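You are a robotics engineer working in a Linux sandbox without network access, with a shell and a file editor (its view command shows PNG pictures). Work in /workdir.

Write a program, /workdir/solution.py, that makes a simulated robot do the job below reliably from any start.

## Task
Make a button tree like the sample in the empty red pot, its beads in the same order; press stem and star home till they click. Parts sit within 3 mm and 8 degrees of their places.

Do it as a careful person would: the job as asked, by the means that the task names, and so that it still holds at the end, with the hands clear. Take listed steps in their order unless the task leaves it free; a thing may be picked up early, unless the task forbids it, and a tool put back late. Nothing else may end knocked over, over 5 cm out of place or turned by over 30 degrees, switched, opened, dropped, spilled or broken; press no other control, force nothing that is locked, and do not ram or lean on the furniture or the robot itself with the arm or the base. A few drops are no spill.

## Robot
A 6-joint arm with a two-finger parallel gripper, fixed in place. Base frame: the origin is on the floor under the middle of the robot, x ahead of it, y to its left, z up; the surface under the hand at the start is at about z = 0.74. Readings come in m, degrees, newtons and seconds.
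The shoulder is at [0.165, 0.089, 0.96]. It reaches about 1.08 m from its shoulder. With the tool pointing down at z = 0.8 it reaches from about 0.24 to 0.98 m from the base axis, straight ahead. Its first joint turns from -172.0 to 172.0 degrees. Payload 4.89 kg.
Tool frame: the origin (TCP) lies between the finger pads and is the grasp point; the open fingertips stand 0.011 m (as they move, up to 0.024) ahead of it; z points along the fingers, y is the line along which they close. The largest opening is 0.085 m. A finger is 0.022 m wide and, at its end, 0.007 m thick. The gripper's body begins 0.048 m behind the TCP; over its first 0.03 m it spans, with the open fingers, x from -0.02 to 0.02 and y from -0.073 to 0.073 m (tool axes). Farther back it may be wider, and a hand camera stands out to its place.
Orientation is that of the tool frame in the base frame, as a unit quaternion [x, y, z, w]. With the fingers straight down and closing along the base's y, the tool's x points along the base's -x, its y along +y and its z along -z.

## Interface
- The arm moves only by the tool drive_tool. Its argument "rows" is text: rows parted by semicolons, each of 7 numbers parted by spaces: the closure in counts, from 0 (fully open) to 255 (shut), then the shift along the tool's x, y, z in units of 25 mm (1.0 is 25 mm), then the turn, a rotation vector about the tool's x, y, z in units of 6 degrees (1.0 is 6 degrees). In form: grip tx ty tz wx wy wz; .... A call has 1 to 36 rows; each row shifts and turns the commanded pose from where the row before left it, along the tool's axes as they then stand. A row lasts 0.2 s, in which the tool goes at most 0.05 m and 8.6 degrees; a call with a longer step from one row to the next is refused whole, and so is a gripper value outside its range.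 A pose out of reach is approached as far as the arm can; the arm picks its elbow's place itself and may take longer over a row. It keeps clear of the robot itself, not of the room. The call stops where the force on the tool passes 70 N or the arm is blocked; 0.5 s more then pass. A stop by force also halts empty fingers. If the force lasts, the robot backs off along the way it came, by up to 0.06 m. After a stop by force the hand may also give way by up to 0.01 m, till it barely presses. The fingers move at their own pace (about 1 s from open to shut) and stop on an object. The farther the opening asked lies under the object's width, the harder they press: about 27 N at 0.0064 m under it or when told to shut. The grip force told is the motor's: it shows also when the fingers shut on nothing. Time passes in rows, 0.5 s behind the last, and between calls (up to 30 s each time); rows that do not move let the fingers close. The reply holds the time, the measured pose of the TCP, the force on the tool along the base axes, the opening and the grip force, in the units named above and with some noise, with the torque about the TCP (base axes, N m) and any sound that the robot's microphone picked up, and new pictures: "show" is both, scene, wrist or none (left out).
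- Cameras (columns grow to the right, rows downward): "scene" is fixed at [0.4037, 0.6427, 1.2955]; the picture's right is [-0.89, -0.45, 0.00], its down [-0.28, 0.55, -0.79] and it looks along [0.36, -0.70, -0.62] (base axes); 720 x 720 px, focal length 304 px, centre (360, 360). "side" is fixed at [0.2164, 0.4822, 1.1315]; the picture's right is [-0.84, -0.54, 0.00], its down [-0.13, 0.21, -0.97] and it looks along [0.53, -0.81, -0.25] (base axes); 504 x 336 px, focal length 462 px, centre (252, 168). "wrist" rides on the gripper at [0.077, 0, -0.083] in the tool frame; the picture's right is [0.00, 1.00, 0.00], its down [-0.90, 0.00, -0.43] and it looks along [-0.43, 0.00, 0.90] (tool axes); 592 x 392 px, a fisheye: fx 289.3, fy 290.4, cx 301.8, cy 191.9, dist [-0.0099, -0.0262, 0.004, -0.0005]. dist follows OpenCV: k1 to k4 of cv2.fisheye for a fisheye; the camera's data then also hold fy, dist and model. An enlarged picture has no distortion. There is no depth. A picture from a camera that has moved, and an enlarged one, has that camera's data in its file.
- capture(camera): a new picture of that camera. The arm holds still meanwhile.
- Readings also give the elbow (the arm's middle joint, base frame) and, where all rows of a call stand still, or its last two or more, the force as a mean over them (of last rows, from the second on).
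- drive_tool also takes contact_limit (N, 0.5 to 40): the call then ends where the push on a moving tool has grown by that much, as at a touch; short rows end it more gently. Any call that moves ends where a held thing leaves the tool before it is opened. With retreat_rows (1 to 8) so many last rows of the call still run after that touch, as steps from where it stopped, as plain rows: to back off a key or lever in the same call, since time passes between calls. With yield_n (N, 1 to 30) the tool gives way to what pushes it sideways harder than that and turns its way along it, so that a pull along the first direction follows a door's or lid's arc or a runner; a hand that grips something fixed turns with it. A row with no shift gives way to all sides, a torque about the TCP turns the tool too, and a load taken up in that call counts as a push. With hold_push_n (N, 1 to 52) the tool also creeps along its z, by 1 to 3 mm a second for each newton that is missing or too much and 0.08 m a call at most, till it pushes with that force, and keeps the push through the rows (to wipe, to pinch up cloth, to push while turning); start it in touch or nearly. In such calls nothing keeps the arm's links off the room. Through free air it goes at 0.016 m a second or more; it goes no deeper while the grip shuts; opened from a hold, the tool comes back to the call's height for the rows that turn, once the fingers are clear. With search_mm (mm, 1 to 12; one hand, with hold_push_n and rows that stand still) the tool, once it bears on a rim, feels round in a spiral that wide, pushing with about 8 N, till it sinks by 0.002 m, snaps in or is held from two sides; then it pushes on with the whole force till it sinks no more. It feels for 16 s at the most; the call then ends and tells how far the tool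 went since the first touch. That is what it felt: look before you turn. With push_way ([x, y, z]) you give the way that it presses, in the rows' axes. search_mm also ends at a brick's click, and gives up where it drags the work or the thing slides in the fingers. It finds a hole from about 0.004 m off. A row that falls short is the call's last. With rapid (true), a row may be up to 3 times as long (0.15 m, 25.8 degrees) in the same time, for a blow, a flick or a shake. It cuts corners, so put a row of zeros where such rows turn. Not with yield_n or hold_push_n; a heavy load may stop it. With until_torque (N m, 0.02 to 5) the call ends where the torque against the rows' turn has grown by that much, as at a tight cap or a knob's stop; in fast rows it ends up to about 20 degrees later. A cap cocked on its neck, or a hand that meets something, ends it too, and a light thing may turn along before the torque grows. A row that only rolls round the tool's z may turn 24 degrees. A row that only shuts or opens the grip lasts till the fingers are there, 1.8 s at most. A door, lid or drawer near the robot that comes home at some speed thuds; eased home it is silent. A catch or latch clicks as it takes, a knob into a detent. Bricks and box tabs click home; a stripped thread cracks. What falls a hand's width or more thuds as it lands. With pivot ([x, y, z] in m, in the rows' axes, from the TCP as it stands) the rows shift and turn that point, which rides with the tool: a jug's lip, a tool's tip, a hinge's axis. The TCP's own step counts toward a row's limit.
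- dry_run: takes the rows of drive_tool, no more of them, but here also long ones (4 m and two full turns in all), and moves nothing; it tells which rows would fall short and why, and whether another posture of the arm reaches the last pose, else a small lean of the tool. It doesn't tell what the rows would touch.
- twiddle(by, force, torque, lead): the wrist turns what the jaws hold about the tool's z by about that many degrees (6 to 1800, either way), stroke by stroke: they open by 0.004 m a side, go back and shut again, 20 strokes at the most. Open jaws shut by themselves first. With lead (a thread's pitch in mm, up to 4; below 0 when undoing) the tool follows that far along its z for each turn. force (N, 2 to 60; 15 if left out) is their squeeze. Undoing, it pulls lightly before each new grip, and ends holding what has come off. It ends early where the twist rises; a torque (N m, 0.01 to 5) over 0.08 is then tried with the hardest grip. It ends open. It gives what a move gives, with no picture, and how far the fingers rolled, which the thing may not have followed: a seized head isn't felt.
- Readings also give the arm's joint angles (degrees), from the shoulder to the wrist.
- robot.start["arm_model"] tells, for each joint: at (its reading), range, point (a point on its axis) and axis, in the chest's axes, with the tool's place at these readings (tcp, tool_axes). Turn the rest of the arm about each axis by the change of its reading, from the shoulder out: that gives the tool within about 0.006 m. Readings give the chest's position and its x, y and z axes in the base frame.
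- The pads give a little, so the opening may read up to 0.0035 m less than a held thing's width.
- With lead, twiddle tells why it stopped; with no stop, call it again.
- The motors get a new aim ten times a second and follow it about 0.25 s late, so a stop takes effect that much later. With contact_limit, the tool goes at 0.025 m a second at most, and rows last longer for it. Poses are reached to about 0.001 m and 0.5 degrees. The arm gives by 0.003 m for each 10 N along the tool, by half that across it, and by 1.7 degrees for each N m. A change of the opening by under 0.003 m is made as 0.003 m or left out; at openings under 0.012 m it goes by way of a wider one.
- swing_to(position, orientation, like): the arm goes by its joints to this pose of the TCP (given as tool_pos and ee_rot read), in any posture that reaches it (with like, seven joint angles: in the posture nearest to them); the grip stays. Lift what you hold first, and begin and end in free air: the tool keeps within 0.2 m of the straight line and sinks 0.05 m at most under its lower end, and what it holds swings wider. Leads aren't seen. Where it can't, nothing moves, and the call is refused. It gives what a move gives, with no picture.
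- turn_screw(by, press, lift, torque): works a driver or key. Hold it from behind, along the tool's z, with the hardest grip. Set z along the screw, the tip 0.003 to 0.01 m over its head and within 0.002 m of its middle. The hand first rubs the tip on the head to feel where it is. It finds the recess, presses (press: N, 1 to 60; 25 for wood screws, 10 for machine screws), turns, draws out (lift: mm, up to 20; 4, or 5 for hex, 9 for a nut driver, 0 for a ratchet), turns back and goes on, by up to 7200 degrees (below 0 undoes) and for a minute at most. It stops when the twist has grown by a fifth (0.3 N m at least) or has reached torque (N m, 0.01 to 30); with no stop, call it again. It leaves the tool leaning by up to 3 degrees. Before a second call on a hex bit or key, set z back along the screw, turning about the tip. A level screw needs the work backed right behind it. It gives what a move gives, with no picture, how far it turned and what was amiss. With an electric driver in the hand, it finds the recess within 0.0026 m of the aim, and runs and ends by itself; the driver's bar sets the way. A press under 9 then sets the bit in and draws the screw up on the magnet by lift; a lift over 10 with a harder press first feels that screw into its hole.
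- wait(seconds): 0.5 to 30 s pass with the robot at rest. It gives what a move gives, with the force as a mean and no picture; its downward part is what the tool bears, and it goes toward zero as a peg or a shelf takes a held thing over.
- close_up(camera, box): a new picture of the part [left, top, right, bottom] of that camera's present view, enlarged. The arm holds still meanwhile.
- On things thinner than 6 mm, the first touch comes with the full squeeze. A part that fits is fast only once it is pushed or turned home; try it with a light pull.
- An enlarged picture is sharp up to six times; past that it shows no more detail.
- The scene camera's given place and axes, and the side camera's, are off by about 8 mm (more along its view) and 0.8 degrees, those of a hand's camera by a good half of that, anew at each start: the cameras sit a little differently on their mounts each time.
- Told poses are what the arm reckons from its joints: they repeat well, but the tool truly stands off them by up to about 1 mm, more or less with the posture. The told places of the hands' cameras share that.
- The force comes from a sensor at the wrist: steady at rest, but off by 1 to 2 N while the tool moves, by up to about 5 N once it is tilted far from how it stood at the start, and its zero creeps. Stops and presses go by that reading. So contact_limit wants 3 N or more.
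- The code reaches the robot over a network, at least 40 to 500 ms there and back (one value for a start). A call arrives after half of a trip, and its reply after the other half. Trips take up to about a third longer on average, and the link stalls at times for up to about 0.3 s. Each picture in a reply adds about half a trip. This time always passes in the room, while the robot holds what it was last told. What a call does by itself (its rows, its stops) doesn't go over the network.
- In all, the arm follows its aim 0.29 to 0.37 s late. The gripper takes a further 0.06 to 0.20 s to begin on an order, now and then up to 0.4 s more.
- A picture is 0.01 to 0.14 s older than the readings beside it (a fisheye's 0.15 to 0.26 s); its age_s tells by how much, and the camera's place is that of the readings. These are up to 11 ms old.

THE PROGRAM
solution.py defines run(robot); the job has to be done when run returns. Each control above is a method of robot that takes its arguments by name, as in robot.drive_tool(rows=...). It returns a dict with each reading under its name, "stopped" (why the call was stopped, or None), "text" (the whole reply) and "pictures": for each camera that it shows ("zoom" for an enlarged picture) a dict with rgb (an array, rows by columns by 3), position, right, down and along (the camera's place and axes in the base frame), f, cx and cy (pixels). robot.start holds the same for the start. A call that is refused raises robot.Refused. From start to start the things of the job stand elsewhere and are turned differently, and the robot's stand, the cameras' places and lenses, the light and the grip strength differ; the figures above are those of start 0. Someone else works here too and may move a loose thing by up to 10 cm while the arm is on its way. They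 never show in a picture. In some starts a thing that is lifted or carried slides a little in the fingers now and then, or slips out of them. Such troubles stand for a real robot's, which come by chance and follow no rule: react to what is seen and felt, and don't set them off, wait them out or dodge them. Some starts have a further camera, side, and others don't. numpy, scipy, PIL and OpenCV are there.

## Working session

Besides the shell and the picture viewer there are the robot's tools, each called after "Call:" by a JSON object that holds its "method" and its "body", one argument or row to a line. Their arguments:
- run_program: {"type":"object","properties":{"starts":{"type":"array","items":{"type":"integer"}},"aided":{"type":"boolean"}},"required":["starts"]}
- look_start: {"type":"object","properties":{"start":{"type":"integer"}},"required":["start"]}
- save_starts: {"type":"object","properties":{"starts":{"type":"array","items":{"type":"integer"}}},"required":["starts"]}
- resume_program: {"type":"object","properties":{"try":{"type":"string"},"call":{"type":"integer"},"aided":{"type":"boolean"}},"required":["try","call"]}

Start 0 reads:
time_s: 0.0
tool_pos: [0.5231, -0.3416, 1.0104]
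ee_rot: [0.001, 1.0, 0.001, 0.0]
wrist_force: [0.0, 0.0, 0.0]
wrist_torque: [0.0, 0.0, 0.0]
finger_gap: 0.0852
grip_force: 0.0
joint angles: [-49.9, 11.9, 0.0, 96.5, 108.3, 89.9, -49.8]
elbow: [0.1221, -0.0628, 1.376]
chest position: [0.0002, 0.0, 0.96]
chest axes: [[1.0, 0.0, 0.0], [0.0, 1.0, 0.0], [0.0, 0.0, 1.0]]
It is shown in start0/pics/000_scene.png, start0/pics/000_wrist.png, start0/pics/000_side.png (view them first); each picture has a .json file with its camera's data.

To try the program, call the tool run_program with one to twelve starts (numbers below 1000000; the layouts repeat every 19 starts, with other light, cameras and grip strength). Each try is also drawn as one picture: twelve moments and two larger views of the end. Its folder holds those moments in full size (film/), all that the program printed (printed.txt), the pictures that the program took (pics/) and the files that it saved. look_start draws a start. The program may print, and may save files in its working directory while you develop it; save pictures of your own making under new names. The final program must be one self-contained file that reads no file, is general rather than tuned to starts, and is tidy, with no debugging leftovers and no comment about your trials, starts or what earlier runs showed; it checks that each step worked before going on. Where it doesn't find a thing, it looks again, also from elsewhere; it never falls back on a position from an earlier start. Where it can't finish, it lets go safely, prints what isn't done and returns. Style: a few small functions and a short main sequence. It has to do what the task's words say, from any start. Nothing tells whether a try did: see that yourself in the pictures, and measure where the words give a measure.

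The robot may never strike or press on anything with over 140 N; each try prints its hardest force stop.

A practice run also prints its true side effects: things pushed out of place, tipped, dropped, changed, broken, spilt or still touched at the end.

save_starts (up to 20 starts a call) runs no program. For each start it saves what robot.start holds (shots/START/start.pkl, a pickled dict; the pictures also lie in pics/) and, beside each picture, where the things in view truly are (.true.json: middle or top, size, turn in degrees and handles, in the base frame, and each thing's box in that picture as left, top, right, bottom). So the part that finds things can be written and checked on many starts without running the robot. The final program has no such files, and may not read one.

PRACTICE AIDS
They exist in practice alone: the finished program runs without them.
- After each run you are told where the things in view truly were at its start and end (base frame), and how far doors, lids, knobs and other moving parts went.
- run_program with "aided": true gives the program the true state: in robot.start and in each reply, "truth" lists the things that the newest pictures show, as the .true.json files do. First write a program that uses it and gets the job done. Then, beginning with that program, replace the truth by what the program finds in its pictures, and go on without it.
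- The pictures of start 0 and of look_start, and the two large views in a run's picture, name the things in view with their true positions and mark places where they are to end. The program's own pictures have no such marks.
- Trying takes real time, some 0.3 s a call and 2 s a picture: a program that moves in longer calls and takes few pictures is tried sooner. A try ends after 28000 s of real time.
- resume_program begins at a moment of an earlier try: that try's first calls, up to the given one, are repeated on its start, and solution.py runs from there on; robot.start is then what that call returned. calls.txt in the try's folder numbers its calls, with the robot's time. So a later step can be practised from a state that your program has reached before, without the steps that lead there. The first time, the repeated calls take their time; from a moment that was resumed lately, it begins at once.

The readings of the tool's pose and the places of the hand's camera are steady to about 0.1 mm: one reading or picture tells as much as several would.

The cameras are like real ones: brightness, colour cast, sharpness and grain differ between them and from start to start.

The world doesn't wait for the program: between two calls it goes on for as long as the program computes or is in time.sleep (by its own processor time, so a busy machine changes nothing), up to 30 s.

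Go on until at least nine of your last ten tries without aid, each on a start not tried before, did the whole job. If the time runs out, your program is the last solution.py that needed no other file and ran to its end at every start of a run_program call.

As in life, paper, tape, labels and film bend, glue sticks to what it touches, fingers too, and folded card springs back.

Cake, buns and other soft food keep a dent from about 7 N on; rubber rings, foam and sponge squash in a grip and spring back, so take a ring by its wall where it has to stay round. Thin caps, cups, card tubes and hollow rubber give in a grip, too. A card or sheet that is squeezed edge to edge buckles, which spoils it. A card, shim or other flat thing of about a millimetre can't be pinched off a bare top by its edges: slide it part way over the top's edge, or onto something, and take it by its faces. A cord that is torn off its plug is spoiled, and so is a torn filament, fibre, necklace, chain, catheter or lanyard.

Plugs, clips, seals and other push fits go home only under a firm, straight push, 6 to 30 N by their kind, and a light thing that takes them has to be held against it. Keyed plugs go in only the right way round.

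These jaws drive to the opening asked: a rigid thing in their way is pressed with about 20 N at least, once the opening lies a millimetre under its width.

```bash
cd /workdir; ls -laR . | head -50; cat start0/pics/*.json; nproc; free -g; python3 -c "import cv2, numpy, scipy; print(cv2.__version__, numpy.__version__, scipy.__version__)"; python3 --version; pip list 2>/dev/null
```

```text
.:
total 16
drwxr-xr-x  4 agent agent 4096 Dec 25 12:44 .
drwxr-xr-x 22 root  root  4096 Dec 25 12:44 ..
drwxr-xr-x  2 agent agent 4096 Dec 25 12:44 pics
drwxr-xr-x  3 agent agent 4096 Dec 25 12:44 start0

./pics:
total 8
drwxr-xr-x 2 agent agent 4096 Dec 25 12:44 .
drwxr-xr-x 4 agent agent 4096 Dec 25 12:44 ..

./start0:
total 12
drwxr-xr-x 3 agent agent 4096 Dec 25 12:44 .
drwxr-xr-x 4 agent agent 4096 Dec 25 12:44 ..
drwxr-xr-x 2 agent agent 4096 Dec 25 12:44 pics

./start0/pics:
total 1380
drwxr-xr-x 2 agent agent   4096 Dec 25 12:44 .
drwxr-xr-x 3 agent agent   4096 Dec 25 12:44 ..
-rw-r--r-- 1 agent agent    199 Jan  1  1970 000_scene.json
-rw-r--r-- 1 agent agent 802821 Jan  1  1970 000_scene.png
-rw-r--r-- 1 agent agent    197 Jan  1  1970 000_side.json
-rw-r--r-- 1 agent agent 266542 Jan  1  1970 000_side.png
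-rw-r--r-- 1 agent agent    273 Jan  1  1970 000_wrist.json
-rw-r--r-- 1 agent agent 312861 Jan  1  1970 000_wrist.png
{"position": [0.4037, 0.6427, 1.2955], "right": [-0.8919, -0.4521, 0.0], "down": [-0.2798, 0.5519, -0.7855], "along": [0.3552, -0.7007, -0.6188], "f": 304.3, "cx": 360.0, "cy": 360.0, "age_s": 0.064}{"position": [0.2164, 0.4822, 1.1315], "right": [-0.8398, -0.5429, 0.0], "down": [-0.1342, 0.2076, -0.969], "along": [0.526, -0.8138, -0.2471], "f": 461.6, "cx": 252.0, "cy": 168.0, "age_s": 0.083}{"position": [0.4471, -0.3406, 1.093], "right": [0.0021, 1.0, 0.0001], "down": [0.9025, -0.0019, 0.4308], "along": [0.4308, -0.0008, -0.9025], "f": 289.3, "cx": 301.8, "cy": 191.9, "fy": 290.4, "dist": [-0.0099, -0.0262, 0.004, -0.0005], "model": "fisheye", "age_s": 0.182}2
               total        used        free      shared  buff/cache   available
Mem:               3           0           3           0           0           3
Swap:              0           0           0
4.12.0 2.3.5 1.16.1
Python 3.13.15
```

View /workdir/start0/pics/000_scene.png

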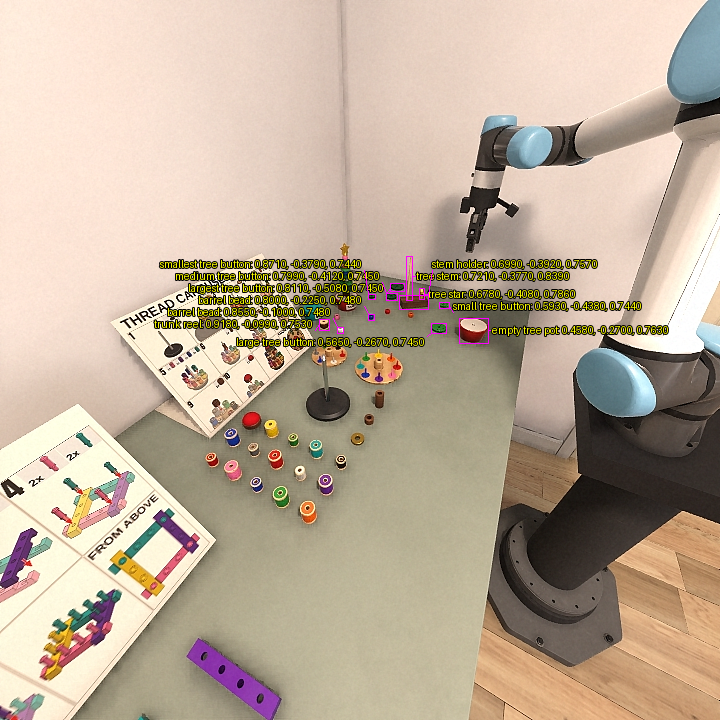

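View /workdir/start0/pics/000_wrist.png

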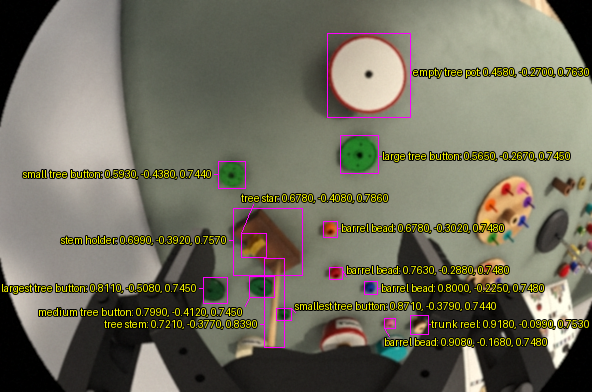

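View /workdir/start0/pics/000_side.png

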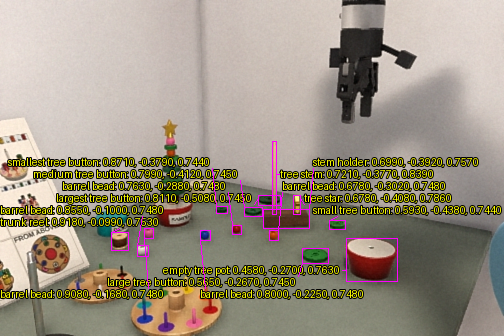

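Call:
{"method": "save_starts", "body": {
  "starts": [0,1,2,3,4,5,6,7,8,9,10,11,12,13,14,15,16,17,18]
}}

```text
shots/0: start.pkl, pics/000_scene.true.json, pics/000_wrist.true.json, pics/000_side.true.json
shots/1: start.pkl, pics/000_scene.true.json, pics/000_wrist.true.json, pics/000_side.true.json
shots/2: start.pkl, pics/000_scene.true.json, pics/000_wrist.true.json, pics/000_side.true.json
shots/3: start.pkl, pics/000_scene.true.json, pics/000_wrist.true.json, pics/000_side.true.json
shots/4: start.pkl, pics/000_scene.true.json, pics/000_wrist.true.json, pics/000_side.true.json
shots/5: start.pkl, pics/000_scene.true.json, pics/000_wrist.true.json, pics/000_side.true.json
shots/6: start.pkl, pics/000_scene.true.json, pics/000_wrist.true.json, pics/000_side.true.json
shots/7: start.pkl, pics/000_scene.true.json, pics/000_wrist.true.json, pics/000_side.true.json
shots/8: start.pkl, pics/000_scene.true.json, pics/000_wrist.true.json, pics/000_side.true.json
shots/9: start.pkl, pics/000_scene.true.json, pics/000_wrist.true.json, pics/000_side.true.json
shots/10: start.pkl, pics/000_scene.true.json, pics/000_wrist.true.json, pics/000_side.true.json
shots/11: start.pkl, pics/000_scene.true.json, pics/000_wrist.true.json, pics/000_side.true.json
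shots/12: start.pkl, pics/000_scene.true.json, pics/000_wrist.true.json, pics/000_side.true.json
shots/13: start.pkl, pics/000_scene.true.json, pics/000_wrist.true.json, pics/000_side.true.json
shots/14: start.pkl, pics/000_scene.true.json, pics/000_wrist.true.json, pics/000_side.true.json
shots/15: start.pkl, pics/000_scene.true.json, pics/000_wrist.true.json, pics/000_side.true.json
shots/16: start.pkl, pics/000_scene.true.json, pics/000_wrist.true.json, pics/000_side.true.json
shots/17: start.pkl, pics/000_scene.true.json, pics/000_wrist.true.json, pics/000_side.true.json
shots/18: start.pkl, pics/000_scene.true.json, pics/000_wrist.true.json, pics/000_side.true.json
```

```bash
cd /workdir; ls -R shots/0; cat shots/0/pics/000_scene.true.json; echo; python3 -c "
import pickle
s=pickle.load(open('shots/0/start.pkl','rb'))
for k,v in s.items():
    if k=='pictures':
        for c,p in v.items(): print(c,{a:(b if a!='rgb' else b.shape) for a,b in p.items()})
    else: print(k,repr(v))
"
```

```text
shots/0:
pics
start.pkl

shots/0/pics:
000_scene.json
000_scene.png
000_scene.true.json
000_side.json
000_side.png
000_side.true.json
000_wrist.json
000_wrist.png
000_wrist.true.json
{"time_s": 0.0, "things": [{"name": "empty tree pot", "centre": [0.458, -0.27, 0.763], "size": [0.089, 0.089, 0.046], "yaw": -95.0, "tilt": 0, "foot_top_z": [0.74, 0.786], "box": [459, 318, 488, 343]}, {"name": "trunk reel", "centre": [0.918, -0.099, 0.753], "size": [0.03, 0.03, 0.026], "yaw": 71.0, "tilt": 0, "foot_top_z": [0.74, 0.766], "box": [319, 319, 329, 330]}, {"name": "largest tree button", "centre": [0.811, -0.508, 0.745], "size": [0.058, 0.058, 0.009], "yaw": -101.0, "tilt": 0, "foot_top_z": [0.74, 0.749], "box": [390, 283, 404, 291]}, {"name": "barrel bead", "centre": [0.763, -0.288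, 0.748], "size": [0.019, 0.019, 0.016], "yaw": -88.0, "tilt": 0, "foot_top_z": [0.74, 0.756]}, {"name": "large tree button", "centre": [0.565, -0.267, 0.745], "size": [0.05, 0.05, 0.009], "yaw": 176.0, "tilt": 0, "foot_top_z": [0.74, 0.749], "box": [431, 323, 446, 333]}, {"name": "barrel bead", "centre": [0.855, -0.1, 0.748], "size": [0.019, 0.019, 0.016], "yaw": 87.0, "tilt": 0, "foot_top_z": [0.74, 0.756], "box": [337, 327, 343, 333]}, {"name": "medium tree button", "centre": [0.799, -0.412, 0.745], "size": [0.043, 0.043, 0.009], "yaw": -127.0, "tilt": 0, "foot_top_z": [0.74, 0.749], "box": [386, 293, 397, 300]}, {"name": "barrel bead", "centre": [0.8, -0.225, 0.748], "size": [0.019, 0.019, 0.016], "yaw": 86.0, "tilt": 0, "foot_top_z": [0.74, 0.756], "box": [368, 314, 374, 320]}, {"name": "small tree button", "centre": [0.593, -0.438, 0.744], "size": [0.036, 0.035, 0.009], "yaw": -26.0, "tilt": 0, "foot_top_z": [0.74, 0.749], "box": [439, 302, 449, 308]}, {"name": "barrel bead", "centre": [0.678, -0.302, 0.748], "size": [0.019, 0.019, 0.016], "yaw": 147.0, "tilt": 0, "foot_top_z": [0.74, 0.756]}, {"name": "smallest tree button", "centre": [0.871, -0.379, 0.744], "size": [0.029, 0.029, 0.009], "yaw": -79.0, "tilt": 0, "foot_top_z": [0.74, 0.749], "box": [368, 294, 375, 299]}, {"name": "barrel bead", "centre": [0.908, -0.168, 0.748], "size": [0.019, 0.019, 0.016], "yaw": 126.0, "tilt": 0, "foot_top_z": [0.74, 0.756]}, {"name": "tree stem", "centre": [0.721, -0.377, 0.839], "size": [0.008, 0.008, 0.186], "yaw": -54.0, "tilt": 0, "foot_top_z": [0.746, 0.932], "box": [406, 256, 412, 300]}, {"name": "tree star", "centre": [0.678, -0.408, 0.786], "size": [0.038, 0.014, 0.041], "yaw": -54.0, "tilt": 0, "foot_top_z": [0.766, 0.807], "box": [419, 288, 424, 299]}, {"name": "stem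 holder", "centre": [0.699, -0.392, 0.757], "size": [0.048, 0.1, 0.035], "yaw": -54.0, "tilt": 0, "foot_top_z": [0.74, 0.775], "box": [399, 295, 428, 309]}]}
stopped None
text 'time_s: 0.0\ntool_pos: [0.5231, -0.3416, 1.0104]\nee_rot: [0.001, 1.0, 0.001, 0.0]\nwrist_force: [0.0, 0.0, 0.0]\nwrist_torque: [0.0, 0.0, 0.0]\nfinger_gap: 0.0852\ngrip_force: 0.0\njoint angles: [-49.9, 11.9, 0.0, 96.5, 108.3, 89.9, -49.8]\nelbow: [0.1221, -0.0628, 1.376]\nchest position: [0.0002, 0.0, 0.96]\nchest axes: [[1.0, 0.0, 0.0], [0.0, 1.0, 0.0], [0.0, 0.0, 1.0]]'
time_s 0.0
tool_pos [0.5231, -0.3416, 1.0104]
ee_rot [0.001, 1.0, 0.001, 0.0]
wrist_force [0.0, 0.0, 0.0]
wrist_torque [0.0, 0.0, 0.0]
finger_gap 0.0852
grip_force 0.0
joint angles [-49.9, 11.9, 0.0, 96.5, 108.3, 89.9, -49.8]
elbow [0.1221, -0.0628, 1.376]
chest position [0.0002, 0.0, 0.96]
chest axes [[1.0, 0.0, 0.0], [0.0, 1.0, 0.0], [0.0, 0.0, 1.0]]
scene {'position': array([0.4037, 0.6427, 1.2955]), 'right': array([-0.8919, -0.4521,  0.    ]), 'down': array([-0.2798,  0.5519, -0.7855]), 'along': array([ 0.3552, -0.7007, -0.6188]), 'f': 304.3, 'cx': 360.0, 'cy': 360.0, 'age_s': 0.064, 'rgb': (720, 720, 3)}
wrist {'position': array([ 0.4471, -0.3406,  1.093 ]), 'right': array([2.1e-03, 1.0e+00, 1.0e-04]), 'down': array([ 0.9025, -0.0019,  0.4308]), 'along': array([ 4.308e-01, -8.000e-04, -9.025e-01]), 'f': 289.3, 'cx': 301.8, 'cy': 191.9, 'fy': 290.4, 'dist': array([-0.0099, -0.0262,  0.004 , -0.0005]), 'model': 'fisheye', 'age_s': 0.182, 'rgb': (392, 592, 3)}
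side {'position': array([0.2164, 0.4822, 1.1315]), 'right': array([-0.8398, -0.5429,  0.    ]), 'down': array([-0.1342,  0.2076, -0.969 ]), 'along': array([ 0.526 , -0.8138, -0.2471]), 'f': 461.6, 'cx': 252.0, 'cy': 168.0, 'age_s': 0.083, 'rgb': (336, 504, 3)}
arm_model {'at': [-49.89, 11.92, 0.0, 96.45, 108.35, 89.94, -49.82], 'range': [[-170.0, 170.0], [-95.0, 112.0], [0.0, 0.0], [2.0, 164.0], [-66.0, 273.0], [-170.0, 170.0], [-175.0, 175.0]], 'point': [[0.06, 0.0, 0.0], [0.1655, 0.0889, 0.0], [0.1655, 0.0889, 0.0], [0.1219, -0.0626, 0.4158], [0.3616, -0.3471, 0.2923], [0.4587, -0.2653, 0.2923], [0.5232, -0.3417, 0.1922]], 'axis': [[0.0, 0.0, 1.0], [0.7648, 0.6443, 0.0], [0.0, 0.0, 0.0], [0.7648, 0.6443, 0.0], [-0.7648, -0.6443, 0.0], [-0.6443, 0.7648, 0.0004], [0.0005, 0.001, -1.0]], 'slides': [False, False, False, False, False, False, False], 'tcp': [0.5233, -0.3415, 0.0502], 'tool_axes': [[-1.0, 0.0011, -0.0005], [0.0011, 1.0, 0.001], [0.0005, 0.001, -1.0]]}
```

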